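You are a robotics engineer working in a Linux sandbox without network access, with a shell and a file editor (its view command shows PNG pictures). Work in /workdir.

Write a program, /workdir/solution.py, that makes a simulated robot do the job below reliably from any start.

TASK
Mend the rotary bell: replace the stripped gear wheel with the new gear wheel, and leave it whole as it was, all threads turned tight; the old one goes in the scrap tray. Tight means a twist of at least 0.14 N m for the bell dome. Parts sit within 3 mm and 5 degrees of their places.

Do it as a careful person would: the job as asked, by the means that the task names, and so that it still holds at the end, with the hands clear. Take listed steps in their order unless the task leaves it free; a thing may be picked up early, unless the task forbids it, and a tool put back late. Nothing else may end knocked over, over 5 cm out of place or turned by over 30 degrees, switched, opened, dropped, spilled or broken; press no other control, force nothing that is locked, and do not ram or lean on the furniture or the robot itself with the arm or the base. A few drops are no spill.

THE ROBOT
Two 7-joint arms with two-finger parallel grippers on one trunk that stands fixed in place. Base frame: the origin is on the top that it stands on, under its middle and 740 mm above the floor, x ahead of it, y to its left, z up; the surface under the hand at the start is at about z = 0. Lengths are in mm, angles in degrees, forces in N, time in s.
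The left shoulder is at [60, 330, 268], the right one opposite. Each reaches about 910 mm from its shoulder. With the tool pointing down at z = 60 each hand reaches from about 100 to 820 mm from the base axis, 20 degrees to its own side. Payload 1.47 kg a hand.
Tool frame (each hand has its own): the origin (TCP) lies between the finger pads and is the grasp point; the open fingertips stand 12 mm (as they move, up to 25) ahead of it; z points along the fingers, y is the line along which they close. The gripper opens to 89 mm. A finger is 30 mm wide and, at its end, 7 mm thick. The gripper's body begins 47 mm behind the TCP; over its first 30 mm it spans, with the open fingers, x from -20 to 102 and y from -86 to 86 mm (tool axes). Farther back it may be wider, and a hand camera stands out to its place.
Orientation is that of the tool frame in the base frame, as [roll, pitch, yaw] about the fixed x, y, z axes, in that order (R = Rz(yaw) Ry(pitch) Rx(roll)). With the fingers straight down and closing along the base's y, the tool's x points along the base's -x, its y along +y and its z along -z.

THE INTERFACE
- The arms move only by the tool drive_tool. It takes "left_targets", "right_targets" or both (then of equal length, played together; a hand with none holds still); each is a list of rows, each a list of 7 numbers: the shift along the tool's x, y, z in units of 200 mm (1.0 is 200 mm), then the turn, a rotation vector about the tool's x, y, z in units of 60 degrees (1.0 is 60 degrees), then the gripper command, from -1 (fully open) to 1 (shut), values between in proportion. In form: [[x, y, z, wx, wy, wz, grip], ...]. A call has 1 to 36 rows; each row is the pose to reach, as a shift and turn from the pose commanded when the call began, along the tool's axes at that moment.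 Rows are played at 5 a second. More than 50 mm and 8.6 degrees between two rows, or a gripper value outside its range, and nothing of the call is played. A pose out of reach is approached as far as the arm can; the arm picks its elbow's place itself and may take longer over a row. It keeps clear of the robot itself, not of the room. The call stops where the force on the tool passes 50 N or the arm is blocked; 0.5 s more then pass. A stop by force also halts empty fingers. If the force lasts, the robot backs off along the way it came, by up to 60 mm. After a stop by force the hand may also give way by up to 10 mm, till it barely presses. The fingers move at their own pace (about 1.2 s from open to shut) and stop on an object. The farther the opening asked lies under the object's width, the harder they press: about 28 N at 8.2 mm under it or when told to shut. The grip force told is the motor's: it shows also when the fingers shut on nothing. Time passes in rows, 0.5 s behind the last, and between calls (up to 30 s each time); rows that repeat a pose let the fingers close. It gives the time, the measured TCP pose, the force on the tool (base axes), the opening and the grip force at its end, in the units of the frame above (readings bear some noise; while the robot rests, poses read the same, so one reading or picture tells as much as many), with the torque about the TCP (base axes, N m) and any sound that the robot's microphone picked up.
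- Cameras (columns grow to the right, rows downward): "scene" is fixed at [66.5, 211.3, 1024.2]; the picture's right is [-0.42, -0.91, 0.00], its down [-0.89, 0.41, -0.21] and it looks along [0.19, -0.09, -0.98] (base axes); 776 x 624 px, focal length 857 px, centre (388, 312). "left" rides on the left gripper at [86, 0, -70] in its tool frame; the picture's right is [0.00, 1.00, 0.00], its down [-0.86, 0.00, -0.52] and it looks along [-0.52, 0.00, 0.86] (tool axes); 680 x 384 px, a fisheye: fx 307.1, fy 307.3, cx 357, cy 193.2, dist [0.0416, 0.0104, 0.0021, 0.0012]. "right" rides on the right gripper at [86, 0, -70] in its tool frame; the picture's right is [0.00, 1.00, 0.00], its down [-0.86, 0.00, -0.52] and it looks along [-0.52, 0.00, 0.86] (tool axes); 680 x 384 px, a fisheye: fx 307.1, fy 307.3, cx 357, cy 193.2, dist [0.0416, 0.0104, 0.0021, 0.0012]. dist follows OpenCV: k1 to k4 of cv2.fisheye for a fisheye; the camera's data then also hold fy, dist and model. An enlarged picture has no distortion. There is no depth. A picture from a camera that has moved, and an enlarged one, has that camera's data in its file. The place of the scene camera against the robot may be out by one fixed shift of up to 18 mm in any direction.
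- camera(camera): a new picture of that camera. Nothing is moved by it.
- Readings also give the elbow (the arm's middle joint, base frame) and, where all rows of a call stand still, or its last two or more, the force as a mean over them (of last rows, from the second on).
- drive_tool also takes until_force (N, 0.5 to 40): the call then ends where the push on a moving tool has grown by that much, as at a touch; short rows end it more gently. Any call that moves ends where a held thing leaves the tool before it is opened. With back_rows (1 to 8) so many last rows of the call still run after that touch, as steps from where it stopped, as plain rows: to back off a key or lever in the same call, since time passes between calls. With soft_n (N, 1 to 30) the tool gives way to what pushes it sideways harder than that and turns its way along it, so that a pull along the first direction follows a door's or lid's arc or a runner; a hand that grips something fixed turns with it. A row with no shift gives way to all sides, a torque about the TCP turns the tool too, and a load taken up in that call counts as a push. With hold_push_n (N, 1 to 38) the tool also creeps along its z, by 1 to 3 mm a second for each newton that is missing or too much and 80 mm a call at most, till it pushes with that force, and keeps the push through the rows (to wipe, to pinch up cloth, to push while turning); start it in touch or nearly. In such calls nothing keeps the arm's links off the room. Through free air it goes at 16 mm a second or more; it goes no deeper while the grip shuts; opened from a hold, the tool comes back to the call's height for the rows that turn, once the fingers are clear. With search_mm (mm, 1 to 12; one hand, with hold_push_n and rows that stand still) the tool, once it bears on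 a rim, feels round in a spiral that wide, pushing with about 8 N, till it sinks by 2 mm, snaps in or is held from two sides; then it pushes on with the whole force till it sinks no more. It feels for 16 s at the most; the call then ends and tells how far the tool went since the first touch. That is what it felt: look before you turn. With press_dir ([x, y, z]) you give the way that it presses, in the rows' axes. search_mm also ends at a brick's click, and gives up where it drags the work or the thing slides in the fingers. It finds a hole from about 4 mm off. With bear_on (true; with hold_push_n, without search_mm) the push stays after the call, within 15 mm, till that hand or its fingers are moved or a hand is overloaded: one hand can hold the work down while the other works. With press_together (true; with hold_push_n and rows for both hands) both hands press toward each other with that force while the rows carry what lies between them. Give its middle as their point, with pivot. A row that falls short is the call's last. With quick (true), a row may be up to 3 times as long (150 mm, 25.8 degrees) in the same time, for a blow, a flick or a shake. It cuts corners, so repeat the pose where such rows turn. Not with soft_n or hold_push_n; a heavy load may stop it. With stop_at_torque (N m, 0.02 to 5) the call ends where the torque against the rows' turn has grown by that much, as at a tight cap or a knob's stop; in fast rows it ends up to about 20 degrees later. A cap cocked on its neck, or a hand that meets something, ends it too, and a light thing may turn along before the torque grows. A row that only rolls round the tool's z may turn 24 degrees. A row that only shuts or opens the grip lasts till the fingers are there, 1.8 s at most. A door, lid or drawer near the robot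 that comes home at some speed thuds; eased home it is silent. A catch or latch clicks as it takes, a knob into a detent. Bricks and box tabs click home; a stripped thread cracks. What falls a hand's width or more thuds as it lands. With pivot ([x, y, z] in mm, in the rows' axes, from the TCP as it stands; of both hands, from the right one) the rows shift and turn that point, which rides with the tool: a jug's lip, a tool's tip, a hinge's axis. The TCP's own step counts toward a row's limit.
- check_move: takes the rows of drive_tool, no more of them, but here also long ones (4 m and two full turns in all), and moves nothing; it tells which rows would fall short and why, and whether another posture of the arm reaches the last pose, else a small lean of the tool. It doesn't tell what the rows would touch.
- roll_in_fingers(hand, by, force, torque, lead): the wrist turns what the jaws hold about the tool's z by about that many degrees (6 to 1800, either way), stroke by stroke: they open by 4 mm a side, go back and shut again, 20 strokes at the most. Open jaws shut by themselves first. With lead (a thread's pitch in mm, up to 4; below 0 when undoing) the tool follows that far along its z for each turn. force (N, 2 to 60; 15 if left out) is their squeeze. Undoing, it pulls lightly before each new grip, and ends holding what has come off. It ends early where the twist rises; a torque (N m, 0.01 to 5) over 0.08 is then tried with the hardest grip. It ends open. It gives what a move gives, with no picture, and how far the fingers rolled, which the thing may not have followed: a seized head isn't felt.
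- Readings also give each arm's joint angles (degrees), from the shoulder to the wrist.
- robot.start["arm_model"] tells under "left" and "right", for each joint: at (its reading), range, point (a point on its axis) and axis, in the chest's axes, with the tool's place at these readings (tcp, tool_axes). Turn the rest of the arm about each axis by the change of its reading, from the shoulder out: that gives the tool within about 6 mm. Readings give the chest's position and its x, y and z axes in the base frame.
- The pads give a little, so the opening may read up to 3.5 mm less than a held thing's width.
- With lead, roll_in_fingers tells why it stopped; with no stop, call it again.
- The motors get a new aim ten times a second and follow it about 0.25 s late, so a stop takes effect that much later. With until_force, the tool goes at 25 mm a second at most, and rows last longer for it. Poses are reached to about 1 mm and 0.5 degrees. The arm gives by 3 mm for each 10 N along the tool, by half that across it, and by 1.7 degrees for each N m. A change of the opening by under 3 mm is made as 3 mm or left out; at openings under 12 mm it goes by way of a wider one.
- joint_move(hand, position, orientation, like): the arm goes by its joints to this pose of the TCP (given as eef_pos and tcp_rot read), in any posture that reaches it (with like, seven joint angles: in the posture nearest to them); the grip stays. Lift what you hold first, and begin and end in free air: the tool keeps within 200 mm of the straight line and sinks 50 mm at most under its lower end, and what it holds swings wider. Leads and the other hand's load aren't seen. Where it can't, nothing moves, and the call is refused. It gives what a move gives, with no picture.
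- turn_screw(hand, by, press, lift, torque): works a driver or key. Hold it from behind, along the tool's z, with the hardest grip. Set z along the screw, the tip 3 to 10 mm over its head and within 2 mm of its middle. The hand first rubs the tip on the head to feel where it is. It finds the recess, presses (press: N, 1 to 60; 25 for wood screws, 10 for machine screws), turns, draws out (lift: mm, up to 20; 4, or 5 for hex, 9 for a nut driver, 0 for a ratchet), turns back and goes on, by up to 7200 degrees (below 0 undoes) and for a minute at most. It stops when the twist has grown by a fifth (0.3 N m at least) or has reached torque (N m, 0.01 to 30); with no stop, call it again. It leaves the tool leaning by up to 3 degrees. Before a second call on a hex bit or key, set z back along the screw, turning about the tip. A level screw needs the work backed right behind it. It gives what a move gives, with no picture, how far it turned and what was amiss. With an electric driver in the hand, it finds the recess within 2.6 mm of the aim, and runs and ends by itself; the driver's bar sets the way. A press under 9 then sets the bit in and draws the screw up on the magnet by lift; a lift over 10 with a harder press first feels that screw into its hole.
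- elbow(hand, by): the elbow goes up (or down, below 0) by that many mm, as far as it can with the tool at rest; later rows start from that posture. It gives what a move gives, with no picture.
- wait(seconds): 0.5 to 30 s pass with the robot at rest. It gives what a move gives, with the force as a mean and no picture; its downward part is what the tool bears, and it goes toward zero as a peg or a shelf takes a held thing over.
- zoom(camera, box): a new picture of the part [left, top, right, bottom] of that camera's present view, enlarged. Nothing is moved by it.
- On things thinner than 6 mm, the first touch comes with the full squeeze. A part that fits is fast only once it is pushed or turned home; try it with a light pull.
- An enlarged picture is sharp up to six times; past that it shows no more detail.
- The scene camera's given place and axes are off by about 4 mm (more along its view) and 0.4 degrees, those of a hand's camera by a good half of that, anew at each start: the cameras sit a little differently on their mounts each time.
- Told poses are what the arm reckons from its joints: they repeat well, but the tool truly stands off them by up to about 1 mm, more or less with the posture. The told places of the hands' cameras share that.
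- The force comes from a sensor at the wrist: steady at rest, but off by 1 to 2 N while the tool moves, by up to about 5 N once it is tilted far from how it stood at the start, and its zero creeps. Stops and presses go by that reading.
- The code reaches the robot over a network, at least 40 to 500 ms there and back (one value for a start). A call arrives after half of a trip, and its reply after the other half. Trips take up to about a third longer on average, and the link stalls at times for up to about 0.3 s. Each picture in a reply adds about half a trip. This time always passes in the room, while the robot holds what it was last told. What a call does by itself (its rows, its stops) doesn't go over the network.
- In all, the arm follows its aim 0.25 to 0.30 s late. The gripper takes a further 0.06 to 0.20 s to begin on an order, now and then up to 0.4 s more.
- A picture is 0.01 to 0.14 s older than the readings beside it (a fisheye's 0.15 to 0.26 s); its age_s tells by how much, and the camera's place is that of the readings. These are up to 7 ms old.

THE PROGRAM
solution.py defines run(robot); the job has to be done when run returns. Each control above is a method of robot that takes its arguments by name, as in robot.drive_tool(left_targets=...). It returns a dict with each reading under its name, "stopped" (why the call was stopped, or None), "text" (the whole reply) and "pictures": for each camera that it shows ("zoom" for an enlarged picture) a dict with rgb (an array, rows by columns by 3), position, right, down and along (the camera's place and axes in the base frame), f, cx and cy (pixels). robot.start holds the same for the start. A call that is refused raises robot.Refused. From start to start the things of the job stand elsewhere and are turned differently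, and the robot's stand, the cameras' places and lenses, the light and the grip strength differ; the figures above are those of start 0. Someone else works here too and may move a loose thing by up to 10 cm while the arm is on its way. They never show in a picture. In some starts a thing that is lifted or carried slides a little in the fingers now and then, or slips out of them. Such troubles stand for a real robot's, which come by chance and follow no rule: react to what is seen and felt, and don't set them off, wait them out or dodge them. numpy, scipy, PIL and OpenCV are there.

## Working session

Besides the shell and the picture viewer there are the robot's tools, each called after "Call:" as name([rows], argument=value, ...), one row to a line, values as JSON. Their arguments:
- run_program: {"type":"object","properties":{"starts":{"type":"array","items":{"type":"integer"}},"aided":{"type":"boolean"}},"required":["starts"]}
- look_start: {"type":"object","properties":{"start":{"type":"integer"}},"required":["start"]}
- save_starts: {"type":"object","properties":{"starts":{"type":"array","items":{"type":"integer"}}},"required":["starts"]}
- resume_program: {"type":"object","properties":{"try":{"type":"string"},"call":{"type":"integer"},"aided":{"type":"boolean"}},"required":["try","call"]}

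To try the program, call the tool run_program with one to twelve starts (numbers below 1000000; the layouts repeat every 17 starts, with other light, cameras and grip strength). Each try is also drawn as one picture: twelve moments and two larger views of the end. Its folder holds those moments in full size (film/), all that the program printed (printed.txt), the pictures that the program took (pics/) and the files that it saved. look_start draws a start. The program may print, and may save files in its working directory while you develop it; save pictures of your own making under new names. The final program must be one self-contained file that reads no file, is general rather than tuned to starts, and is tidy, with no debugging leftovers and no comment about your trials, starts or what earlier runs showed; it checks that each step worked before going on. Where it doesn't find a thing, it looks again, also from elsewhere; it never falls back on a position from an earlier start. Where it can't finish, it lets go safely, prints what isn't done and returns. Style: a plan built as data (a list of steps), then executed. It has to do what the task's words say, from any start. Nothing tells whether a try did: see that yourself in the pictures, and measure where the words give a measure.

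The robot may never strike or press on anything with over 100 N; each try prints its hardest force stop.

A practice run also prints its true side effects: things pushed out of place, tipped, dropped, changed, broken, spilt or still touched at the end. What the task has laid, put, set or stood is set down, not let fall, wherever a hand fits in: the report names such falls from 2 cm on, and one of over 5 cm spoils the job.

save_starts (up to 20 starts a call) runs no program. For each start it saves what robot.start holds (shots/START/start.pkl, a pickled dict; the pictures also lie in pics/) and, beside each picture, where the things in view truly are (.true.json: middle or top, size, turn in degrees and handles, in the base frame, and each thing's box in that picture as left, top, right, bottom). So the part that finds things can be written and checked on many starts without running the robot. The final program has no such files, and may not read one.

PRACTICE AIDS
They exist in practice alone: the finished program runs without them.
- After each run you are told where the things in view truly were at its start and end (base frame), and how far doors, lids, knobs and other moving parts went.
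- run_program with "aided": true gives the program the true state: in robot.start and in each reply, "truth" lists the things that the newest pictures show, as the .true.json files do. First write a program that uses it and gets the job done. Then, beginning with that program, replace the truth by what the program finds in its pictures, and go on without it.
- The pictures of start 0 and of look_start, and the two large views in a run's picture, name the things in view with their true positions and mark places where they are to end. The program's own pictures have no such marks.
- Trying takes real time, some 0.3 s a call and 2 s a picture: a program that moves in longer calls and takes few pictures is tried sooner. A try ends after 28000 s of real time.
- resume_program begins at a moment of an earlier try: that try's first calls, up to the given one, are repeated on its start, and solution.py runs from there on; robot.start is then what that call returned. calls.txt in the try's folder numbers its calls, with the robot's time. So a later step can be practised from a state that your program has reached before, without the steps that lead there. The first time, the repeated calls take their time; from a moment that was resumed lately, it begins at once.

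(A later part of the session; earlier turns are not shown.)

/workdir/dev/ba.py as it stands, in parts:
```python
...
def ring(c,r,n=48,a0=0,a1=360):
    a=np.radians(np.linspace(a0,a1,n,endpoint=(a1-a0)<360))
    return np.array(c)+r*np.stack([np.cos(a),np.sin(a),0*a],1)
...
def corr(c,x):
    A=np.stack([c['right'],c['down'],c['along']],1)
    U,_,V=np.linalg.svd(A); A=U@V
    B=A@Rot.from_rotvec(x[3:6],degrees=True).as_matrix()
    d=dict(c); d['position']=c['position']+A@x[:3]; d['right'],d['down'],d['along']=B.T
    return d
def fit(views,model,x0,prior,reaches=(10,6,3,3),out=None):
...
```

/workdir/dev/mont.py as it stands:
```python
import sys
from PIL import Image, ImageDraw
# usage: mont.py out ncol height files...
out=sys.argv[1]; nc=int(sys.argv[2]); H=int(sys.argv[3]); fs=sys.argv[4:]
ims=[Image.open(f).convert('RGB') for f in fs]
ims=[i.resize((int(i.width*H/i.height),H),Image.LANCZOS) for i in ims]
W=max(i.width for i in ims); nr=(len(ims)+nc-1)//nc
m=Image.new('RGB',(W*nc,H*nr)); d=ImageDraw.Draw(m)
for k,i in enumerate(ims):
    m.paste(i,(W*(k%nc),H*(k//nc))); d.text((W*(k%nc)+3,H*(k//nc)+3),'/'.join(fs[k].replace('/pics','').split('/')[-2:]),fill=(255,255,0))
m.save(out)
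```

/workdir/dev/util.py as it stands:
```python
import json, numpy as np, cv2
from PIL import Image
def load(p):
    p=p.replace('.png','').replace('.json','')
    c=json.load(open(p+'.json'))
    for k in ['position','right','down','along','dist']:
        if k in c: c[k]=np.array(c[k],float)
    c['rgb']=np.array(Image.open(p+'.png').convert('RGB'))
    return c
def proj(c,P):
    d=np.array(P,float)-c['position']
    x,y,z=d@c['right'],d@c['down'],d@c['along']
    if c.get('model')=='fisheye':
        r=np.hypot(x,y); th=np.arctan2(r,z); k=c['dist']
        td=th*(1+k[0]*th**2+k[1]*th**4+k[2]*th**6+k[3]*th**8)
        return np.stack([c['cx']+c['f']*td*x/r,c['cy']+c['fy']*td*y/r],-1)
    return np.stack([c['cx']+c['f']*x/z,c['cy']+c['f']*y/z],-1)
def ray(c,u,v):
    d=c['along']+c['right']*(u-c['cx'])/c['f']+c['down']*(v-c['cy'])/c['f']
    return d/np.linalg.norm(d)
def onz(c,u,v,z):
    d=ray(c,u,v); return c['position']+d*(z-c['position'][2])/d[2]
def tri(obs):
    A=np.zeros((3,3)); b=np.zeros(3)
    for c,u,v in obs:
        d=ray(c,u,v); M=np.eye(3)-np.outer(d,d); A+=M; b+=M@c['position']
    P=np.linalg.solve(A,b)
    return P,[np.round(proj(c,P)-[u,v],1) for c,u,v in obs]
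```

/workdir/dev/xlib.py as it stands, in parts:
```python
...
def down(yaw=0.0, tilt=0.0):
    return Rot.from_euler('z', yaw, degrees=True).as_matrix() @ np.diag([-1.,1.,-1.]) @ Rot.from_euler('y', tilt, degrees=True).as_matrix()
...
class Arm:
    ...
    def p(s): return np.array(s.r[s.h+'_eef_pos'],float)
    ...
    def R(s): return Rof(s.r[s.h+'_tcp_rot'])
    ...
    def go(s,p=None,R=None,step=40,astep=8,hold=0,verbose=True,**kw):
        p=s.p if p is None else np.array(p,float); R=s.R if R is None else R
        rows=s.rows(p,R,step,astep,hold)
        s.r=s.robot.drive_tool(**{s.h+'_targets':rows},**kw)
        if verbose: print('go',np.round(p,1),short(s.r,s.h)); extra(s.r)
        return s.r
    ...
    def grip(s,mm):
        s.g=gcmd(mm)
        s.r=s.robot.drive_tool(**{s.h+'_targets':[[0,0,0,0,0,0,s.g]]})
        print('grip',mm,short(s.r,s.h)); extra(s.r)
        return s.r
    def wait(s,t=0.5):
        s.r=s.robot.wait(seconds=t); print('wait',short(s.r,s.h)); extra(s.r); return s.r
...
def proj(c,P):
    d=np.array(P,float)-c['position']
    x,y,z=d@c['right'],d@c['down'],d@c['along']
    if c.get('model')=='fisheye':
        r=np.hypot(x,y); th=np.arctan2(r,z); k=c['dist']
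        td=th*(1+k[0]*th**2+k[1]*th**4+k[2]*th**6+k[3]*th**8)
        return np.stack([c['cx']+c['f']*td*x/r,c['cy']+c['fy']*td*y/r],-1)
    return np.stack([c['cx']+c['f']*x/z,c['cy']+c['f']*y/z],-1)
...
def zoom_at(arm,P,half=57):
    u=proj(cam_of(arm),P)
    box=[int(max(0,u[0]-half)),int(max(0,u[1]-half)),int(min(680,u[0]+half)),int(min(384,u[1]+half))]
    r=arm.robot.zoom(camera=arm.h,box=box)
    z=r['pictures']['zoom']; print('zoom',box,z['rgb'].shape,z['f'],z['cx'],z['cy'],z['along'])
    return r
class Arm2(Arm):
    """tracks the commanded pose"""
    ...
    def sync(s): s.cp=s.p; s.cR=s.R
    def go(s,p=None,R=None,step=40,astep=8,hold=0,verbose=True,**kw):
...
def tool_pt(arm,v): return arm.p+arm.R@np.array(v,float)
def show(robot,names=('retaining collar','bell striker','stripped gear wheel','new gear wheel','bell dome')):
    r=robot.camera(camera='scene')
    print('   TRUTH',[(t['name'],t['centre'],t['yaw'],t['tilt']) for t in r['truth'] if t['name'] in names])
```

```bash
cd /workdir; cat > dev/e8.py <<'E'
def servo(L,P,ztop,zend,force=5,**kw):
    c=np.zeros(2)
    L.go([P[0],P[1],ztop+10],verbose=False)
    for z in (6,3.5,1.5):
        L.go([P[0]+c[0],P[1]+c[1],ztop+z],verbose=False,step=2)
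        e=L.p[:2]-P[:2]; print('   hover',z,np.round(e,2))
        c-=np.where(np.abs(e)>0.5,e*0.7,0)
    L.go([P[0]+c[0],P[1]+c[1],zend],step=1.5,until_force=force,**kw)
def run(robot):
    L=Arm2(robot,'left'); L.cR=down(90)@L.R.T@L.R
    L.sync()
    B=np.array([318.2,169.3,0.]); Y=down(90)
    L.go([388,384,135],Y)
    servo(L,np.array([388.1,384.7]),56.4,44); zoom_at(L,tool_pt(L,[0,0,24]),57)
    if L.p[2]>50: return
    L.grip(30); L.go([388,384,80]); zoom_at(L,[388,384,28],57); show(robot)
    L.go([388,381,130]); L.grip(32)
    G=B+[0,-14,0]
    L.go(G+[0,0,125])
    L.go(G+[0,0,60.5+25.5],step=5,until_force=4)
    L.grip(10); L.wait()
    L.go(G+[0,0,135],step=3); 
    L.go([207,149,135]); zoom_at(L,[207,149,10],150)
    L.go([207,149,60]); L.go([207,149,25],step=2,until_force=3); L.grip(30);  L.go([207,149,70]); zoom_at(L,[207,149,10],57); show(robot)
    L.go([207,149,135]); L.go([408,33,135]); zoom_at(L,[408,33,11],57)
    L.go([408,33,70]); zoom_at(L,[408,33,11],57)
    L.go([408,33,31],step=5,until_force=4); zoom_at(L,[408,33,11],57)
    L.grip(10); L.wait(); zoom_at(L,[408,33,11],57)
    L.go([408,33,135],step=10); zoom_at(L,tool_pt(L,[0,0,22]),57); show(robot)
    L.go(G+[0,0,135]); zoom_at(L,G+[0,5,64],57)
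    L.go(G+[0,0,120]); zoom_at(L,G+[0,5,64],57)
    robot.zoom(camera='scene',box=[420,350,520,450])
E
cat dev/xlib.py dev/e8.py > solution.py
```

```text
(no output)
```

Call:
resume_program(try="008_start1", call=179, aided=true)

```text
start 1: the program ran to its end; ended at 383 s after 44 calls; force stops 0; side effects: bell gear is still touched; picture: runs/010_start1/film.png
truly, at the start (base frame, mm): new gear wheel middle [408.0, 33.0, 6.0], turned -35.0 degrees; bell dome middle [318.0, 170.0, 74.0], turned -90.0 degrees; bell scrap top [207.0, 149.0, 4.0], turned 43.0 degrees; thumb lever middle [296.0, 186.0, 56.0], turned to -0.0 degrees (shut 0.0, open 24.0); blue plug middle [387.0, -138.0, 6.0], turned 90.0 degrees; scrap tray middle [207.0, 149.0, 13.0], turned 43.0 degrees; blue lead middle [288.0, -170.0, 3.0]; bell parts board middle [388.0, 340.0, 10.0], turned -90.0 degrees; blue plug middle [387.0, -202.0, 6.0], turned 90.0 degrees; bell leaflet middle [605.0, 295.0, 133.0], turned -90.0 degrees; black plug middle [387.0, -248.0, 6.0], turned 90.0 degrees
truly, at the end (base frame, mm): new gear wheel middle [319.0, 155.0, 94.0], turned -35.0 degrees; bell striker middle [388.0, 385.0, 19.0], turned -90.0 degrees; retaining collar middle [388.0, 330.0, 14.0], turned -105.0 degrees; bell dome middle [257.0, 328.0, 14.0], turned 53.0 degrees; stripped gear wheel middle [207.0, 149.0, 10.0], turned -90.0 degrees; bell scrap top [207.0, 149.0, 4.0], turned 43.0 degrees; thumb lever middle [296.0, 186.0, 56.0], turned to -0.0 degrees (shut 0.0, open 24.0); scrap tray middle [207.0, 149.0, 13.0], turned 43.0 degrees; bell parts board middle [388.0, 340.0, 10.0], turned -90.0 degrees; bell leaflet middle [605.0, 295.0, 133.0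], turned -90.0 degrees; blue plug middle [387.0, -138.0, 6.0], turned 90.0 degrees; black lead middle [288.0, -280.0, 3.0]; black plug middle [387.0, -312.0, 6.0], turned 90.0 degrees; white plug middle [387.0, -357.0, 6.0], turned 90.0 degrees; black plug middle [387.0, -248.0, 6.0], turned 90.0 degrees; blue lead middle [288.0, -170.0, 3.0]
truly, parts that move: thumb lever turns from 0 (shut) to 24 (open) degrees: -0 at the start, -0 to -0 on the way, -0 at the end
10.0], -90.0, 0)]
go [207. 149. 135.] t=364.9 pos=[207.0, 149.5, 134.5] rot=[-179.8, -0.3, -90.2] F=[-0.2, 0.4, -0.3] T=[-0.06, -0.04, -0.01] op=29.5 gf=0.1 j=[37.6, -46.1, 14.8, 169.5, 12.9, 56.1, -49.4]
go [408.  33. 135.] t=367.0 pos=[408.5, 33.6, 134.7] rot=[180.0, -0.1, -90.1] F=[-0.4, 0.4, -0.3] T=[-0.06, -0.07, 0.0] op=29.5 gf=0.0 j=[26.3, 4.9, 14.2, 127.8, -1.5, 47.5, -48.7]
zoom [300, 96, 414, 210] (680, 680, 3) 1761.6 339.9 581.1 [ 0.0022  0.5155 -0.8569]
go [408.  33.  70.] t=368.5 pos=[408.2, 33.0, 70.0] rot=[180.0, -0.1, -90.1] F=[-0.1, 0.2, 0.1] T=[-0.04, -0.02, 0.01] op=29.5 gf=0.1 j=[26.8, 12.6, 13.6, 130.7, -4.7, 37.1, -46.2]
zoom [300, 149, 414, 263] (680, 680, 3) 1786.4 339.9 262.4 [ 0.0022  0.5151 -0.8571]
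go [408.  33.  31.] t=371.1 pos=[407.7, 32.9, 30.9] rot=[180.0, -0.1, -90.2] F=[0.0, 0.3, -0.1] T=[-0.04, 0.0, 0.0] op=29.5 gf=0.0 j=[27.5, 18.0, 12.6, 131.5, -7.4, 31.0, -44.3]
zoom [299, 203, 413, 317] (680, 680, 3) 1717.8 346.0 -54.6 [ 0.002   0.5152 -0.857 ]
grip 10 t=373.0 pos=[407.8, 33.0, 31.1] rot=[-179.9, -0.2, -90.1] F=[0.1, 0.2, 0.2] T=[-0.04, 0.02, 0.01] op=19.2 gf=24.2 j=[27.5, 17.9, 12.6, 131.5, -7.4, 31.0, -44.4]
wait t=374.2 pos=[407.8, 33.0, 31.1] rot=[-179.9, -0.2, -90.1] F=[0.0, 0.4, 0.3] T=[-0.06, 0.0, 0.0] op=19.2 gf=25.0 j=[27.5, 17.9, 12.6, 131.5, -7.4, 31.0, -44.4]
zoom [299, 203, 413, 317] (680, 680, 3) 1717.8 346.0 -54.6 [ 0.0022  0.5151 -0.8571]
go [408.  33. 135.] t=377.5 pos=[407.8, 33.3, 135.3] rot=[-179.9, -0.1, -90.2] F=[-0.2, 0.2, -0.1] T=[-0.03, -0.03, -0.01] op=19.2 gf=24.3 j=[25.6, 4.7, 15.0, 127.9, -1.6, 47.4, -48.5]
zoom [300, 199, 414, 313] (680, 680, 3) 1727.6 339.9 -32.6 [ 0.0022  0.5151 -0.8572]
   TRUTH [('new gear wheel', [408.0, 34.0, 109.0], -35.0, 0), ('bell striker', [388.0, 385.0, 19.0], -90.0, 0), ('retaining collar', [388.0, 330.0, 14.0], -105.0, 0), ('bell dome', [257.0, 328.0, 14.0], 53.0, 0), ('stripped gear wheel', [207.0, 149.0, 10.0], -90.0, 0)]
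go [318.2 155.3 135. ] t=380.6 pos=[319.0, 154.5, 135.6] rot=[-179.9, -0.1, -90.2] F=[0.0, 0.2, 0.3] T=[-0.03, -0.01, 0.0] op=19.2 gf=24.3 j=[24.1, -23.7, 10.2, 156.1, 5.7, 47.3, -60.5]
zoom [301, 145, 415, 259] (680, 680, 3) 1788.5 333.8 286.3 [ 0.0025  0.5154 -0.857 ]
go [318.2 155.3 120. ] t=382.6 pos=[319.1, 155.1, 120.2] rot=[-179.9, -0.1, -90.2] F=[-0.2, 0.1, 0.2] T=[-0.03, -0.03, 0.0] op=19.2 gf=24.9 j=[24.0, -21.6, 10.4, 157.3, 5.6, 43.9, -60.4]
zoom [302, 161, 416, 275] (680, 680, 3) 1776.0 327.5 190.3 [ 0.0025  0.5152 -0.857 ]
```

```bash
cd /workdir; head -40 runs/010_start1/printed.txt | cut -c1-200; ls runs/010_start1/pics; tail -3 runs/010_start1/calls.txt; python3 dev/mont.py /tmp/m.png 4 450 runs/010_start1/pics/*_zoom.png
```

```text
go [388. 384. 135.] t=329.3 pos=[388.5, 384.7, 134.3] rot=[-179.9, -0.1, -90.2] F=[-0.1, 0.0, -0.4] T=[-0.01, -0.03, 0.01] op=16.1 gf=23.8 j=[6.6, -19.4, -16.4, 152.4, -7.2, 46.4, -94.0]
   hover 6 [ 0.7 -0.1]
   hover 3.5 [ 0.3 -0.7]
   hover 1.5 [-0.2  0.4]
go [387.6 385.2  44. ] t=336.9 pos=[388.8, 385.4, 46.8] rot=[-179.9, -0.1, -90.2] F=[-0.1, -0.1, 0.2] T=[0.01, -0.03, 0.0] op=16.1 gf=24.6 j=[8.4, -4.0, -18.5, 156.9, -2.5, 26.8, -98.0]
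      | stopped in row 10 (left hand): the force on the tool changed by as much as was asked; the commanded pose now lies on the row's line, as far along as the tool got
zoom [300, 196, 414, 310] (680, 680, 3) 1733.5 339.9 -15.7 [ 0.0031  0.5156 -0.8569]
grip 30 t=338.6 pos=[388.8, 385.4, 46.7] rot=[-179.9, -0.1, -90.2] F=[0.0, 0.1, -0.1] T=[-0.02, 0.0, 0.0] op=30.0 gf=0.1 j=[8.4, -4.0, -18.5, 156.9, -2.5, 26.8, -98.0]
go [388. 384.  80.] t=339.5 pos=[388.2, 384.1, 79.3] rot=[-179.8, -0.1, -90.2] F=[0.1, 0.2, 0.0] T=[-0.04, 0.01, 0.0] op=30.0 gf=0.0 j=[7.6, -10.8, -17.8, 156.1, -5.6, 34.2, -95.5]
zoom [300, 158, 414, 272] (680, 680, 3) 1778.1 339.9 208.4 [ 0.0035  0.5158 -0.8567]
   TRUTH [('new gear wheel', [408.0, 33.0, 6.0], -35.0, 0), ('bell striker', [388.0, 385.0, 19.0], -90.0, 0), ('retaining collar', [388.0, 330.0, 14.0], -105.0, 0), ('bell dome', [257.0, 328.0, 14.0],
go [388. 381. 130.] t=341.4 pos=[388.0, 381.5, 129.2] rot=[-179.8, -0.1, -90.1] F=[-0.4, 0.0, -0.4] T=[-0.01, -0.06, 0.0] op=30.0 gf=0.2 j=[7.0, -19.0, -16.3, 153.1, -7.2, 45.2, -93.5]
grip 32 t=342.8 pos=[388.5, 381.4, 130.1] rot=[-179.9, -0.1, -90.2] F=[-0.3, 0.2, -0.3] T=[-0.03, -0.05, 0.01] op=32.9 gf=0.0 j=[7.1, -19.0, -16.3, 152.9, -7.2, 45.5, -93.5]
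go [318.2 155.3 125. ] t=344.8 pos=[317.9, 155.0, 124.6] rot=[-179.8, 0.0, -90.2] F=[-0.2, 0.3, -0.1] T=[-0.05, -0.03, -0.01] op=32.9 gf=0.0 j=[25.6, -22.3, 9.0, 157.2, 4.7, 44.8, -59.6]
go [318.2 155.3  86. ] t=347.1 pos=[318.2, 155.8, 85.5] rot=[-179.9, -0.1, -90.2] F=[0.0, 0.2, -0.1] T=[-0.04, -0.01, 0.01] op=32.9 gf=0.1 j=[25.3, -15.8, 9.3, 159.8, 4.5, 35.8, -59.4]
grip 10 t=348.5 pos=[318.1, 155.7, 85.6] rot=[-179.9, -0.2, -90.2] F=[-0.1, 0.3, 0.1] T=[-0.05, -0.02, 0.01] op=19.7 gf=23.6 j=[25.4, -15.9, 9.3, 159.8, 4.5, 35.8, -59.4]
wait t=349.7 pos=[318.1, 155.7, 85.6] rot=[-179.9, -0.2, -90.2] F=[-0.1, 0.3, 0.0] T=[-0.06, -0.02, 0.0] op=19.7 gf=24.1 j=[25.4, -15.9, 9.3, 159.8, 4.5, 35.8, -59.4]
go [318.2 155.3 135. ] t=353.9 pos=[318.2, 155.2, 134.9] rot=[-179.9, -0.2, -90.2] F=[-0.2, 0.0, -0.3] T=[-0.01, -0.04, 0.0] op=19.7 gf=24.1 j=[25.7, -23.7, 8.5, 156.3, 4.8, 47.1, -59.8]
go [207. 149. 135.] t=355.2 pos=[207.6, 149.3, 135.1] rot=[-179.9, -0.2, -90.2] F=[0.0, 0.0, 0.0] T=[0.02, -0.01, 0.0] op=19.7 gf=23.8 j=[37.0, -46.0, 15.3, 169.2, 13.2, 56.3, -49.8]
zoom [208, 3, 508, 303] (680, 680, 3) 570.1 337.3 441.5 [ 0.0022  0.5148 -0.8573]
go [207. 149.  60.] t=356.7 pos=[207.4, 149.6, 60.1] rot=[-179.9, -0.2, -90.2] F=[-0.1, 0.1, -0.1] T=[-0.01, -0.01, 0.0] op=19.7 gf=23.6 j=[37.8, -30.3, 18.1, 175.5, 16.0, 34.4, -50.0]
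go [207. 149.  25.] t=360.6 pos=[207.3, 149.2, 34.5] rot=[-179.9, -0.2, -90.2] F=[-0.3, 0.3, 1.0] T=[-0.02, 0.0, 0.0] op=19.7 gf=24.4 j=[37.5, -21.7, 19.0, 176.1, 16.4, 25.2, -49.9]
      | stopped in row 15 (left hand): the force on the tool changed by as much as was asked; the commanded pose now lies on the row's line, as far along as the tool got
grip 30 t=362.0 pos=[207.4, 149.1, 34.4] rot=[-179.9, -0.2, -90.2] F=[0.0, 0.2, -0.1] T=[-0.04, -0.01, -0.01] op=29.5 gf=0.1 j=[37.5, -21.6, 19.0, 176.1, 16.4, 25.2, -49.9]
go [207. 149.  70.] t=363.1 pos=[207.3, 149.0, 70.0] rot=[-179.9, -0.2, -90.2] F=[-0.1, 0.3, -0.1] T=[-0.04, -0.01, 0.0] op=29.5 gf=0.1 j=[38.0, -33.0, 17.6, 174.9, 15.7, 37.6, -49.8]
zoom [300, 148, 414, 262] (680, 680, 3) 1786.4 339.9 268.5 [ 0.0028  0.5146 -0.8574]
   TRUTH [('new gear wheel', [408.0, 33.0, 6.0], -35.0, 0), ('bell striker', [388.0, 385.0, 19.0], -90.0, 0), ('retaining collar', [388.0, 330.0, 14.0], -105.0, 0), ('bell dome', [257.0, 328.0, 14.0],
go [207. 149. 135.] t=364.9 pos=[207.0, 149.5, 134.5] rot=[-179.8, -0.3, -90.2] F=[-0.2, 0.4, -0.3] T=[-0.06, -0.04, -0.01] op=29.5 gf=0.1 j=[37.6, -46.1, 14.8, 169.5, 12.9, 56.1, -49.4]
go [408.  33. 135.] t=367.0 pos=[408.5, 33.6, 134.7] rot=[180.0, -0.1, -90.1] F=[-0.4, 0.4, -0.3] T=[-0.06, -0.07, 0.0] op=29.5 gf=0.0 j=[26.3, 4.9, 14.2, 127.8, -1.5, 47.5, -48.7]
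zoom [300, 96, 414, 210] (680, 680, 3) 1761.6 339.9 581.1 [ 0.0022  0.5155 -0.8569]
go [408.  33.  70.] t=368.5 pos=[408.2, 33.0, 70.0] rot=[180.0, -0.1, -90.1] F=[-0.1, 0.2, 0.1] T=[-0.04, -0.02, 0.01] op=29.5 gf=0.1 j=[26.8, 12.6, 13.6, 130.7, -4.7, 37.1, -46.2]
zoom [300, 149, 414, 263] (680, 680, 3) 1786.4 339.9 262.4 [ 0.0022  0.5151 -0.8571]
go [408.  33.  31.] t=371.1 pos=[407.7, 32.9, 30.9] rot=[180.0, -0.1, -90.2] F=[0.0, 0.3, -0.1] T=[-0.04, 0.0, 0.0] op=29.5 gf=0.0 j=[27.5, 18.0, 12.6, 131.5, -7.4, 31.0, -44.3]
zoom [299, 203, 413, 317] (680, 680, 3) 1717.8 346.0 -54.6 [ 0.002   0.5152 -0.857 ]
grip 10 t=373.0 pos=[407.8, 33.0, 31.1] rot=[-179.9, -0.2, -90.1] F=[0.1, 0.2, 0.2] T=[-0.04, 0.02, 0.01] op=19.2 gf=24.2 j=[27.5, 17.9, 12.6, 131.5, -7.4, 31.0, -44.4]
wait t=374.2 pos=[407.8, 33.0, 31.1] rot=[-179.9, -0.2, -90.1] F=[0.0, 0.4, 0.3] T=[-0.06, 0.0, 0.0] op=19.2 gf=25.0 j=[27.5, 17.9, 12.6, 131.5, -7.4, 31.0, -44.4]
zoom [299, 203, 413, 317] (680, 680, 3) 1717.8 346.0 -54.6 [ 0.0022  0.5151 -0.8571]
go [408.  33. 135.] t=377.5 pos=[407.8, 33.3, 135.3] rot=[-179.9, -0.1, -90.2] F=[-0.2, 0.2, -0.1] T=[-0.03, -0.03, -0.01] op=19.2 gf=24.3 j=[25.6, 4.7, 15.0, 127.9, -1.6, 47.4, -48.5]
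zoom [300, 199, 414, 313] (680, 680, 3) 1727.6 339.9 -32.6 [ 0.0022  0.5151 -0.8572]
   TRUTH [('new gear wheel', [408.0, 34.0, 109.0], -35.0, 0), ('bell striker', [388.0, 385.0, 19.0], -90.0, 0), ('retaining collar', [388.0, 330.0, 14.0], -105.0, 0), ('bell dome', [257.0, 328.0, 14.0
208_zoom.json
208_zoom.png
216_zoom.json
216_zoom.png
219_zoom.json
219_zoom.png
220_scene.json
220_scene.png
229_zoom.json
229_zoom.png
235_zoom.json
235_zoom.png
236_scene.json
236_scene.png
239_zoom.json
239_zoom.png
241_zoom.json
241_zoom.png
243_zoom.json
243_zoom.png
246_zoom.json
246_zoom.png
248_zoom.json
248_zoom.png
249_scene.json
249_scene.png
251_zoom.json
251_zoom.png
253_zoom.json
253_zoom.png
254_zoom.json
254_zoom.png
221 382.6 s drive_tool
222 382.9 s zoom
223 383.2 s zoom
```

View /tmp/m.png

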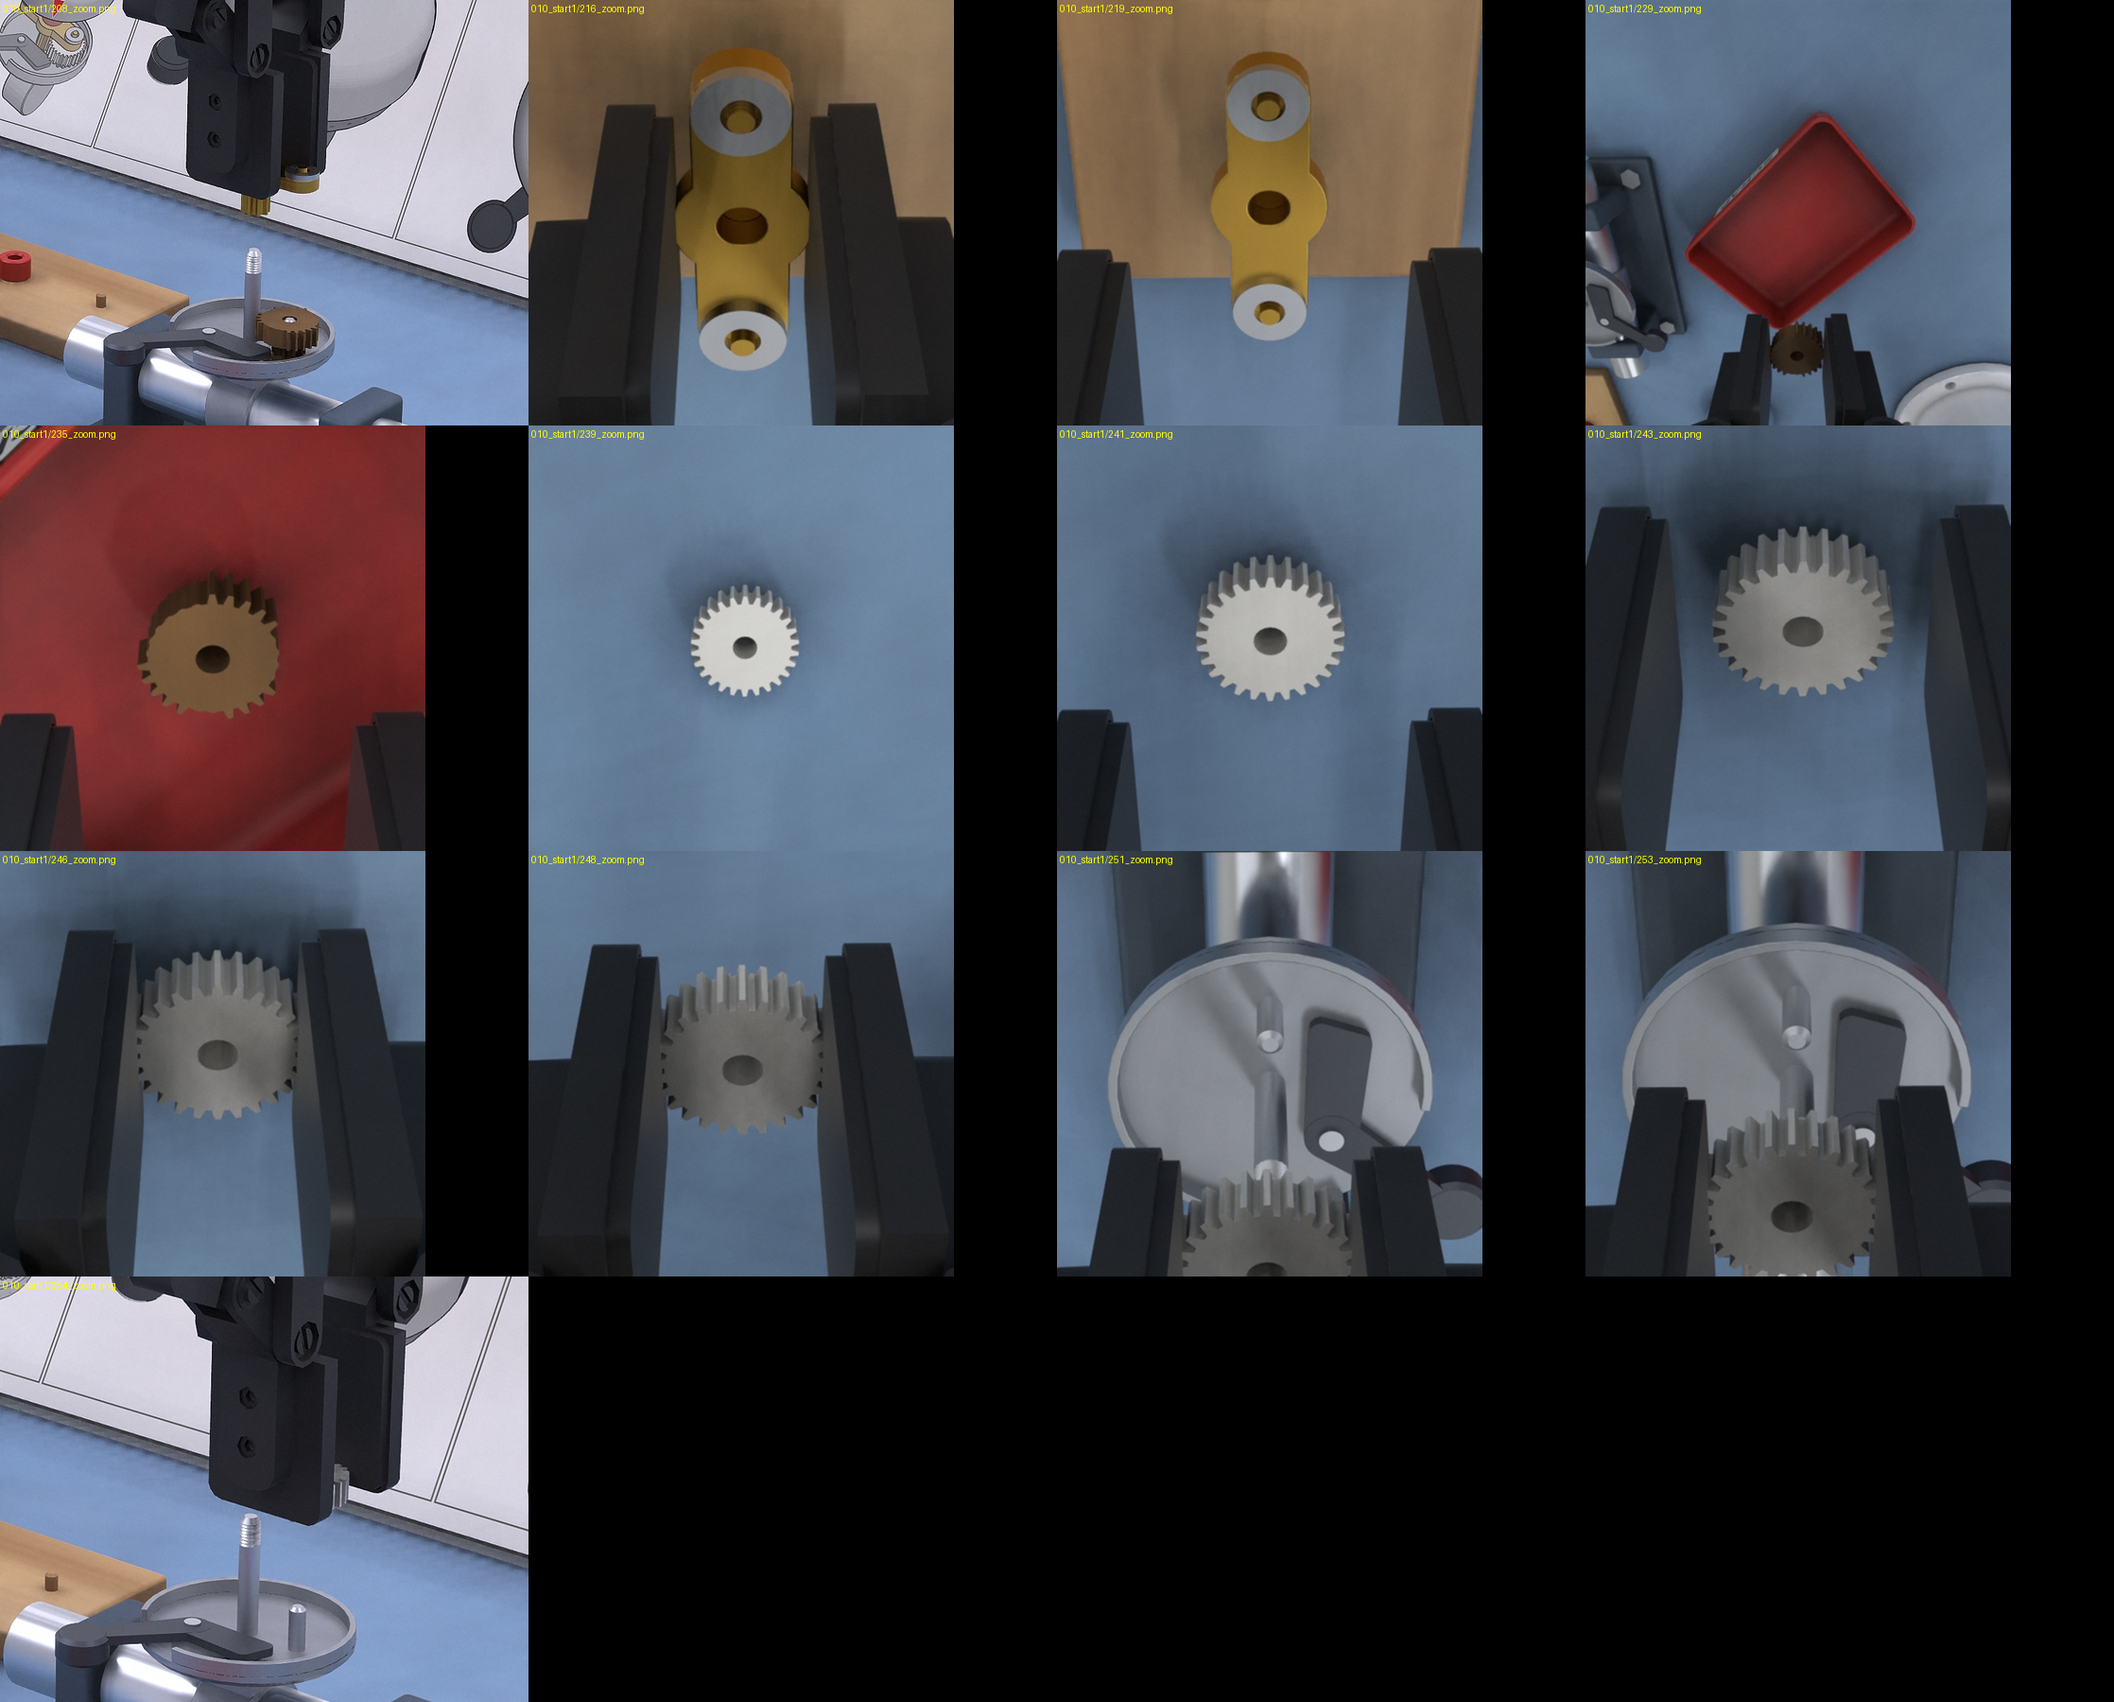

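```bash
cd /workdir; cat > dev/t1.py <<'E'
import sys; sys.path.insert(0,'dev')
from ba import *
cal=np.array([-.25,-1.51,-.91,-.19,.16,.27])
V=[corr(load(f'runs/010_start1/pics/{n:03d}_zoom'),cal) for n in (239,241,243,246)]
def model(p):
    return [(k,proj(v,ring([p['x'],p['y'],p['z']],p['r'],24)),True) for k,v in enumerate(V)]
print(fit(V,model,dict(x=408,y=33,z=11,r=2.3),{},reaches=(20,10,6,3),out='/tmp/a.png'))
V=[corr(load(f'runs/010_start1/pics/{n:03d}_zoom'),cal) for n in (251,253)]
k=680/434
for z in (65,66,67):
  print(onz(V[0],(1295-1078)*k,(1061-868)*k,z),onz(V[1],(1832-1617)*k,(1057-868)*k,z))
E
python3 dev/t1.py
```

```text
rms 0.6138596922045745
{'x': np.float64(407.65400273268034), 'y': np.float64(31.114310901847258), 'z': np.float64(12.522904124548278), 'r': np.float64(2.297007474432275)}
[317.94103712 154.53299767  65.        ] [317.8511575  154.57869066  65.        ]
[317.94529864 153.91465354  66.        ] [317.8574517  153.88843768  66.        ]
[317.94956017 153.29630941  67.        ] [317.86374589 153.1981847   67.        ]
```

```bash
cd /workdir; cat > dev/e9.py <<'E'
def servo(L,P,ztop,zend,force=5,**kw):
    c=np.zeros(2)
    L.go([P[0],P[1],ztop+10],verbose=False)
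    for z in (6,3.5,1.5):
        L.go([P[0]+c[0],P[1]+c[1],ztop+z],verbose=False,step=2)
        e=L.p[:2]-P[:2]; print('   hover',z,np.round(e,2))
        c-=np.where(np.abs(e)>0.5,e*0.7,0)
    L.go([P[0]+c[0],P[1]+c[1],zend],step=1.5,until_force=force,**kw)
def run(robot):
    L=Arm2(robot,'left')
    B=np.array([318.1,169.3,0.]); Y=down(90)
    G=B+[0,-14,0]
    L.go(G+[0,0,115],Y)
    servo(L,np.array([318.0,155.6]),96,83); zoom_at(L,tool_pt(L,[0,0,22]),57)
    if L.p[2]>90: return
    L.grip(30); L.go(G+[0,0,120]); zoom_at(L,G+[0,5,64],57); show(robot)
    L.go([388,384.7,120]); L.go([388,384.7,80]); zoom_at(L,[388,384,28],57)
    L.go([387.5,384.7,46.5],step=5,until_force=4); L.grip(6); p0=L.p; zoom_at(L,tool_pt(L,[0,0,24]),57)
    L.go([388,384.7,135],step=10); L.go(B+[0,0,135]); zoom_at(L,tool_pt(L,[0,0,28]),57)
    servo(L,B+[0,p0[1]-384.2,0],121.5,88); zoom_at(L,tool_pt(L,[0,0,22]),57); show(robot)
    if L.p[2]>95: return
    L.grip(28); L.go(B+[0,0,130]); zoom_at(L,B+[0,0,70],57)
    L.go([388,330,130]); L.go([388,330,70]); zoom_at(L,[388,330,18],57)
    L.go([387.5,330,38],step=5,until_force=4); L.grip(2); p0=L.p; zoom_at(L,tool_pt(L,[0,0,24]),57)
    L.go([388,330,135],step=10); L.go(B+[0,0,135]); zoom_at(L,tool_pt(L,[0,0,28]),57)
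    servo(L,B+[0,p0[1]-330,0],85+p0[2]-10,92,force=4); zoom_at(L,tool_pt(L,[0,0,22]),57); show(robot)
    for f in (8,12,16,20):
        L.go(L.cp-[0,0,8],step=0.7,until_force=f); zoom_at(L,tool_pt(L,[0,0,22]),57); show(robot)
E
cat dev/xlib.py dev/e9.py > solution.py
```

```text
(no output)
```

Call:
resume_program(try="010_start1", call=222, aided=true)

```text
start 1: the program ran to its end; ended at 456 s after 58 calls; force stops 0; side effects: bell collar is still touched; picture: runs/011_start1/film.png
truly, at the start (base frame, mm): new gear wheel middle [408.0, 33.0, 6.0], turned -35.0 degrees; bell dome middle [318.0, 170.0, 74.0], turned -90.0 degrees; bell scrap top [207.0, 149.0, 4.0], turned 43.0 degrees; thumb lever middle [296.0, 186.0, 56.0], turned to -0.0 degrees (shut 0.0, open 24.0); blue plug middle [387.0, -138.0, 6.0], turned 90.0 degrees; scrap tray middle [207.0, 149.0, 13.0], turned 43.0 degrees; blue lead middle [288.0, -170.0, 3.0]; bell parts board middle [388.0, 340.0, 10.0], turned -90.0 degrees; blue plug middle [387.0, -202.0, 6.0], turned 90.0 degrees; bell leaflet middle [605.0, 295.0, 133.0], turned -90.0 degrees; black plug middle [387.0, -248.0, 6.0], turned 90.0 degrees
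truly, at the end (base frame, mm): new gear wheel middle [318.0, 156.0, 61.0], turned -35.0 degrees; bell striker middle [318.0, 170.0, 64.0], turned -87.0 degrees; retaining collar middle [318.0, 170.0, 76.0], turned -112.0 degrees; bell dome middle [257.0, 328.0, 14.0], turned 53.0 degrees; stripped gear wheel middle [207.0, 149.0, 10.0], turned -90.0 degrees; bell scrap top [207.0, 149.0, 4.0], turned 43.0 degrees; thumb lever middle [296.0, 186.0, 56.0], turned to -0.0 degrees (shut 0.0, open 24.0); scrap tray middle [207.0, 149.0, 13.0], turned 43.0 degrees; bell parts board middle [386.0, 340.0, 10.0], turned -90.0 degrees; bell leaflet middle [605.0, 295.0, 133.0], turned -90.0 degrees; blue plug middle [387.0, -138.0, 6.0], turned 90.0 degrees; black lead middle [288.0, -280.0, 3.0]; black plug middle [387.0, -312.0, 6.0], turned 90.0 degrees; white plug middle [387.0, -357.0, 6.0], turned 90.0 degrees; black plug middle [387.0, -248.0, 6.0], turned 90.0 degrees; blue lead middle [288.0, -170.0, 3.0]
truly, parts that move: thumb lever turns from 0 (shut) to 24 (open) degrees: -0 at the start, -0 to -0 on the way, -0 at the end
, 0)]
go [318.6 169.6 103.6] t=443.3 pos=[318.5, 170.1, 111.6] rot=[179.9, 0.0, -89.7] F=[-0.4, 0.1, 0.4] T=[0.0, -0.04, 0.0] op=11.3 gf=23.3 j=[24.2, -21.9, 8.1, 159.3, 4.5, 42.6, -61.3]
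      | stopped in row 6 (left hand): the force on the tool changed by as much as was asked; the commanded pose now lies on the row's line, as far along as the tool got
zoom [300, 199, 414, 313] (680, 680, 3) 1727.6 339.9 -32.6 [-0.005   0.5176 -0.8556]
   TRUTH [('new gear wheel', [318.0, 156.0, 61.0], -35.0, 0), ('bell striker', [318.0, 170.0, 64.0], -87.0, 0), ('retaining collar', [318.0, 170.0, 87.0], -112.0, 1), ('bell dome', [257.0, 328.0, 14.0], 53.0, 0), ('stripped gear wheel', [207.0, 149.0, 10.0], -90.0, 0)]
go [318.6 169.6 103.6] t=447.1 pos=[318.4, 170.2, 103.7] rot=[179.8, 0.0, -89.7] F=[-0.1, 0.1, 0.0] T=[-0.02, -0.03, 0.01] op=11.3 gf=23.0 j=[24.1, -20.5, 8.2, 159.9, 4.5, 40.7, -61.3]
zoom [299, 199, 413, 313] (680, 680, 3) 1727.6 346.0 -32.6 [-0.0053  0.5176 -0.8556]
   TRUTH [('new gear wheel', [318.0, 156.0, 61.0], -35.0, 0), ('bell striker', [318.0, 170.0, 64.0], -87.0, 0), ('retaining collar', [318.0, 170.0, 80.0], -112.0, 1), ('bell dome', [257.0, 328.0, 14.0], 53.0, 0), ('stripped gear wheel', [207.0, 149.0, 10.0], -90.0, 0)]
go [318.6 169.6  95.6] t=451.2 pos=[318.7, 170.2, 100.6] rot=[179.8, 0.0, -89.7] F=[-0.6, 0.4, 1.5] T=[-0.02, -0.02, 0.0] op=11.3 gf=23.1 j=[24.1, -20.0, 8.2, 160.0, 4.4, 40.0, -61.3]
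      | stopped in row 12 (left hand): the force on the tool changed by as much as was asked; the commanded pose now lies on the row's line, as far along as the tool got
zoom [299, 199, 413, 313] (680, 680, 3) 1727.6 346.0 -32.6 [-0.0052  0.5176 -0.8556]
   TRUTH [('new gear wheel', [318.0, 156.0, 61.0], -35.0, 0), ('bell striker', [318.0, 170.0, 64.0], -87.0, 0), ('retaining collar', [318.0, 170.0, 77.0], -112.0, 1), ('bell dome', [257.0, 328.0, 14.0], 53.0, 0), ('stripped gear wheel', [207.0, 149.0, 10.0], -90.0, 0)]
go [318.6 169.6  92.6] t=455.0 pos=[319.0, 170.1, 99.7] rot=[179.9, 0.0, -89.7] F=[-6.8, 2.9, 17.3] T=[0.04, 0.14, -0.01] op=11.3 gf=23.2 j=[24.1, -19.8, 8.1, 160.1, 4.5, 39.7, -61.4]
zoom [300, 199, 414, 313] (680, 680, 3) 1727.6 339.9 -32.6 [-0.0047  0.5165 -0.8563]
   TRUTH [('new gear wheel', [318.0, 156.0, 61.0], -35.0, 0), ('bell striker', [318.0, 170.0, 64.0], -87.0, 0), ('retaining collar', [318.0, 170.0, 76.0], -112.0, 0), ('bell dome', [257.0, 328.0, 14.0], 53.0, 0), ('stripped gear wheel', [207.0, 149.0, 10.0], -90.0, 0)]
```

```bash
cd /workdir; grep -v '^zoom' runs/011_start1/printed.txt | sed 's/ j=.*//' | cut -c1-210; tail -8 runs/011_start1/calls.txt; python3 dev/mont.py /tmp/m.png 5 400 runs/011_start1/pics/*_zoom.png
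```

```text
go [318.1 155.3 115. ] t=384.0 pos=[318.1, 156.1, 114.6] rot=[-179.9, -0.1, -90.2] F=[-0.2, 0.5, 0.4] T=[-0.07, -0.03, 0.01] op=19.2 gf=25.0
   hover 6 [0.2 0.5]
   hover 3.5 [0.2 0.7]
   hover 1.5 [-0.7  0.1]
go [318.5 155.1  83. ] t=391.0 pos=[318.0, 155.3, 86.1] rot=[-179.9, -0.1, -90.2] F=[-0.2, 0.0, 0.7] T=[-0.01, -0.03, 0.01] op=19.2 gf=24.4
      | stopped in row 10 (left hand): the force on the tool changed by as much as was asked; the commanded pose now lies on the row's line, as far along as the tool got
grip 30 t=392.5 pos=[318.0, 155.3, 86.0] rot=[-179.9, -0.1, -90.2] F=[-0.3, 0.0, 0.2] T=[0.0, -0.05, 0.01] op=30.0 gf=0.1
go [318.1 155.3 120. ] t=393.4 pos=[317.9, 155.6, 120.4] rot=[-180.0, -0.1, -89.7] F=[-0.2, 0.3, 0.2] T=[-0.05, -0.04, 0.0] op=30.0 gf=0.0
   TRUTH [('new gear wheel', [318.0, 156.0, 61.0], -35.0, 0), ('bell striker', [388.0, 385.0, 19.0], -90.0, 0), ('retaining collar', [388.0, 330.0, 14.0], -105.0, 0), ('bell dome', [257.0, 328.0, 14.0], 53.0, 0
go [388.  384.7 120. ] t=396.8 pos=[387.1, 384.4, 119.9] rot=[179.9, 0.1, -89.6] F=[-0.3, 0.0, 0.2] T=[-0.01, -0.04, 0.01] op=30.0 gf=0.0
go [388.  384.7  80. ] t=398.6 pos=[387.3, 385.3, 80.2] rot=[179.9, 0.1, -89.6] F=[-0.4, 0.3, 0.2] T=[-0.05, -0.06, 0.0] op=30.0 gf=0.1
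go [387.5 384.7  46.5] t=401.1 pos=[387.1, 385.2, 47.0] rot=[179.9, 0.1, -89.6] F=[-0.1, 0.0, 0.2] T=[0.0, -0.02, 0.01] op=30.0 gf=0.0
grip 6 t=402.7 pos=[387.0, 385.2, 47.0] rot=[179.9, 0.1, -89.6] F=[-0.3, -0.2, 0.2] T=[0.01, -0.03, 0.01] op=16.1 gf=24.1
go [388.  384.7 135. ] t=405.6 pos=[386.9, 385.0, 134.7] rot=[179.9, 0.1, -89.6] F=[-0.4, 0.0, -0.2] T=[-0.02, -0.07, 0.0] op=16.1 gf=24.5
go [318.1 169.3 135. ] t=407.6 pos=[317.2, 169.2, 134.5] rot=[179.8, 0.0, -89.7] F=[-0.4, 0.1, -0.3] T=[-0.02, -0.06, 0.01] op=16.1 gf=23.6
   hover 6 [0.1 0.5]
   hover 3.5 [-0.1  0.3]
   hover 1.5 [-0.1  0.4]
go [318.1 170.3  88. ] t=417.7 pos=[318.5, 170.4, 91.9] rot=[179.9, 0.0, -89.6] F=[-0.2, 0.2, 0.4] T=[-0.05, -0.03, 0.01] op=16.1 gf=23.4
      | stopped in row 23 (left hand): the force on the tool changed by as much as was asked; the commanded pose now lies on the row's line, as far along as the tool got
   TRUTH [('new gear wheel', [318.0, 156.0, 61.0], -35.0, 0), ('bell striker', [318.0, 170.0, 64.0], -87.0, 1), ('retaining collar', [387.0, 330.0, 14.0], -104.0, 0), ('bell dome', [257.0, 328.0, 14.0], 53.0, 0
grip 28 t=419.7 pos=[318.5, 170.3, 91.9] rot=[179.9, 0.0, -89.6] F=[-0.2, 0.2, 0.1] T=[-0.04, -0.03, 0.0] op=28.1 gf=0.1
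go [318.1 169.3 130. ] t=420.6 pos=[317.8, 170.1, 129.7] rot=[-180.0, 0.0, -89.7] F=[-0.1, 0.1, 0.2] T=[-0.01, -0.01, -0.01] op=28.1 gf=0.1
go [388. 330. 130.] t=423.5 pos=[387.5, 329.7, 129.9] rot=[179.9, 0.1, -89.6] F=[-0.2, 0.2, 0.0] T=[-0.03, -0.02, 0.01] op=28.1 gf=0.2
go [388. 330.  70.] t=425.4 pos=[387.6, 330.8, 69.9] rot=[179.9, 0.0, -89.6] F=[-0.2, 0.2, 0.4] T=[-0.04, -0.03, 0.0] op=28.1 gf=0.1
go [387.5 330.   38. ] t=427.9 pos=[386.8, 330.8, 37.9] rot=[179.9, 0.1, -89.7] F=[-0.2, 0.1, 0.1] T=[-0.02, -0.03, 0.01] op=28.1 gf=0.0
grip 2 t=429.5 pos=[386.8, 330.8, 38.0] rot=[179.9, 0.1, -89.7] F=[-0.1, 0.2, 0.3] T=[-0.04, -0.04, 0.0] op=11.3 gf=23.2
go [388. 330. 135.] t=432.6 pos=[386.9, 330.9, 134.8] rot=[179.9, 0.1, -89.7] F=[-0.2, -0.1, 0.0] T=[0.01, -0.03, 0.01] op=11.3 gf=23.3
go [318.1 169.3 135. ] t=434.5 pos=[317.0, 169.2, 134.8] rot=[179.8, 0.0, -89.7] F=[-0.3, 0.1, -0.1] T=[-0.02, -0.04, 0.0] op=11.3 gf=23.4
   hover 6 [-0.7  0.8]
   hover 3.5 [ 0.1 -0.3]
   hover 1.5 [ 0.2 -0.5]
go [318.6 169.9  92. ] t=440.7 pos=[318.3, 170.1, 111.6] rot=[179.8, 0.0, -89.7] F=[-0.2, 0.4, 0.5] T=[-0.01, -0.03, 0.01] op=11.3 gf=23.3
      | stopped in row 5 (left hand): the force on the tool changed by as much as was asked; the commanded pose now lies on the row's line, as far along as the tool got
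   TRUTH [('new gear wheel', [318.0, 156.0, 61.0], -35.0, 0), ('bell striker', [318.0, 170.0, 64.0], -87.0, 0), ('retaining collar', [318.0, 170.0, 87.0], -112.0, 1), ('bell dome', [257.0, 328.0, 14.0], 53.0, 0
go [318.6 169.6 103.6] t=443.3 pos=[318.5, 170.1, 111.6] rot=[179.9, 0.0, -89.7] F=[-0.4, 0.1, 0.4] T=[0.0, -0.04, 0.0] op=11.3 gf=23.3
      | stopped in row 6 (left hand): the force on the tool changed by as much as was asked; the commanded pose now lies on the row's line, as far along as the tool got
   TRUTH [('new gear wheel', [318.0, 156.0, 61.0], -35.0, 0), ('bell striker', [318.0, 170.0, 64.0], -87.0, 0), ('retaining collar', [318.0, 170.0, 87.0], -112.0, 1), ('bell dome', [257.0, 328.0, 14.0], 53.0, 0
go [318.6 169.6 103.6] t=447.1 pos=[318.4, 170.2, 103.7] rot=[179.8, 0.0, -89.7] F=[-0.1, 0.1, 0.0] T=[-0.02, -0.03, 0.01] op=11.3 gf=23.0
   TRUTH [('new gear wheel', [318.0, 156.0, 61.0], -35.0, 0), ('bell striker', [318.0, 170.0, 64.0], -87.0, 0), ('retaining collar', [318.0, 170.0, 80.0], -112.0, 1), ('bell dome', [257.0, 328.0, 14.0], 53.0, 0
go [318.6 169.6  95.6] t=451.2 pos=[318.7, 170.2, 100.6] rot=[179.8, 0.0, -89.7] F=[-0.6, 0.4, 1.5] T=[-0.02, -0.02, 0.0] op=11.3 gf=23.1
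      | stopped in row 12 (left hand): the force on the tool changed by as much as was asked; the commanded pose now lies on the row's line, as far along as the tool got
   TRUTH [('new gear wheel', [318.0, 156.0, 61.0], -35.0, 0), ('bell striker', [318.0, 170.0, 64.0], -87.0, 0), ('retaining collar', [318.0, 170.0, 77.0], -112.0, 1), ('bell dome', [257.0, 328.0, 14.0], 53.0, 0
go [318.6 169.6  92.6] t=455.0 pos=[319.0, 170.1, 99.7] rot=[179.9, 0.0, -89.7] F=[-6.8, 2.9, 17.3] T=[0.04, 0.14, -0.01] op=11.3 gf=23.2
   TRUTH [('new gear wheel', [318.0, 156.0, 61.0], -35.0, 0), ('bell striker', [318.0, 170.0, 64.0], -87.0, 0), ('retaining collar', [318.0, 170.0, 76.0], -112.0, 0), ('bell dome', [257.0, 328.0, 14.0], 53.0, 0
273 447.3 s zoom
274 447.7 s camera
275 451.2 s drive_tool
276 451.4 s zoom
277 451.8 s camera
278 455.0 s drive_tool
279 455.2 s zoom
280 455.6 s camera
```

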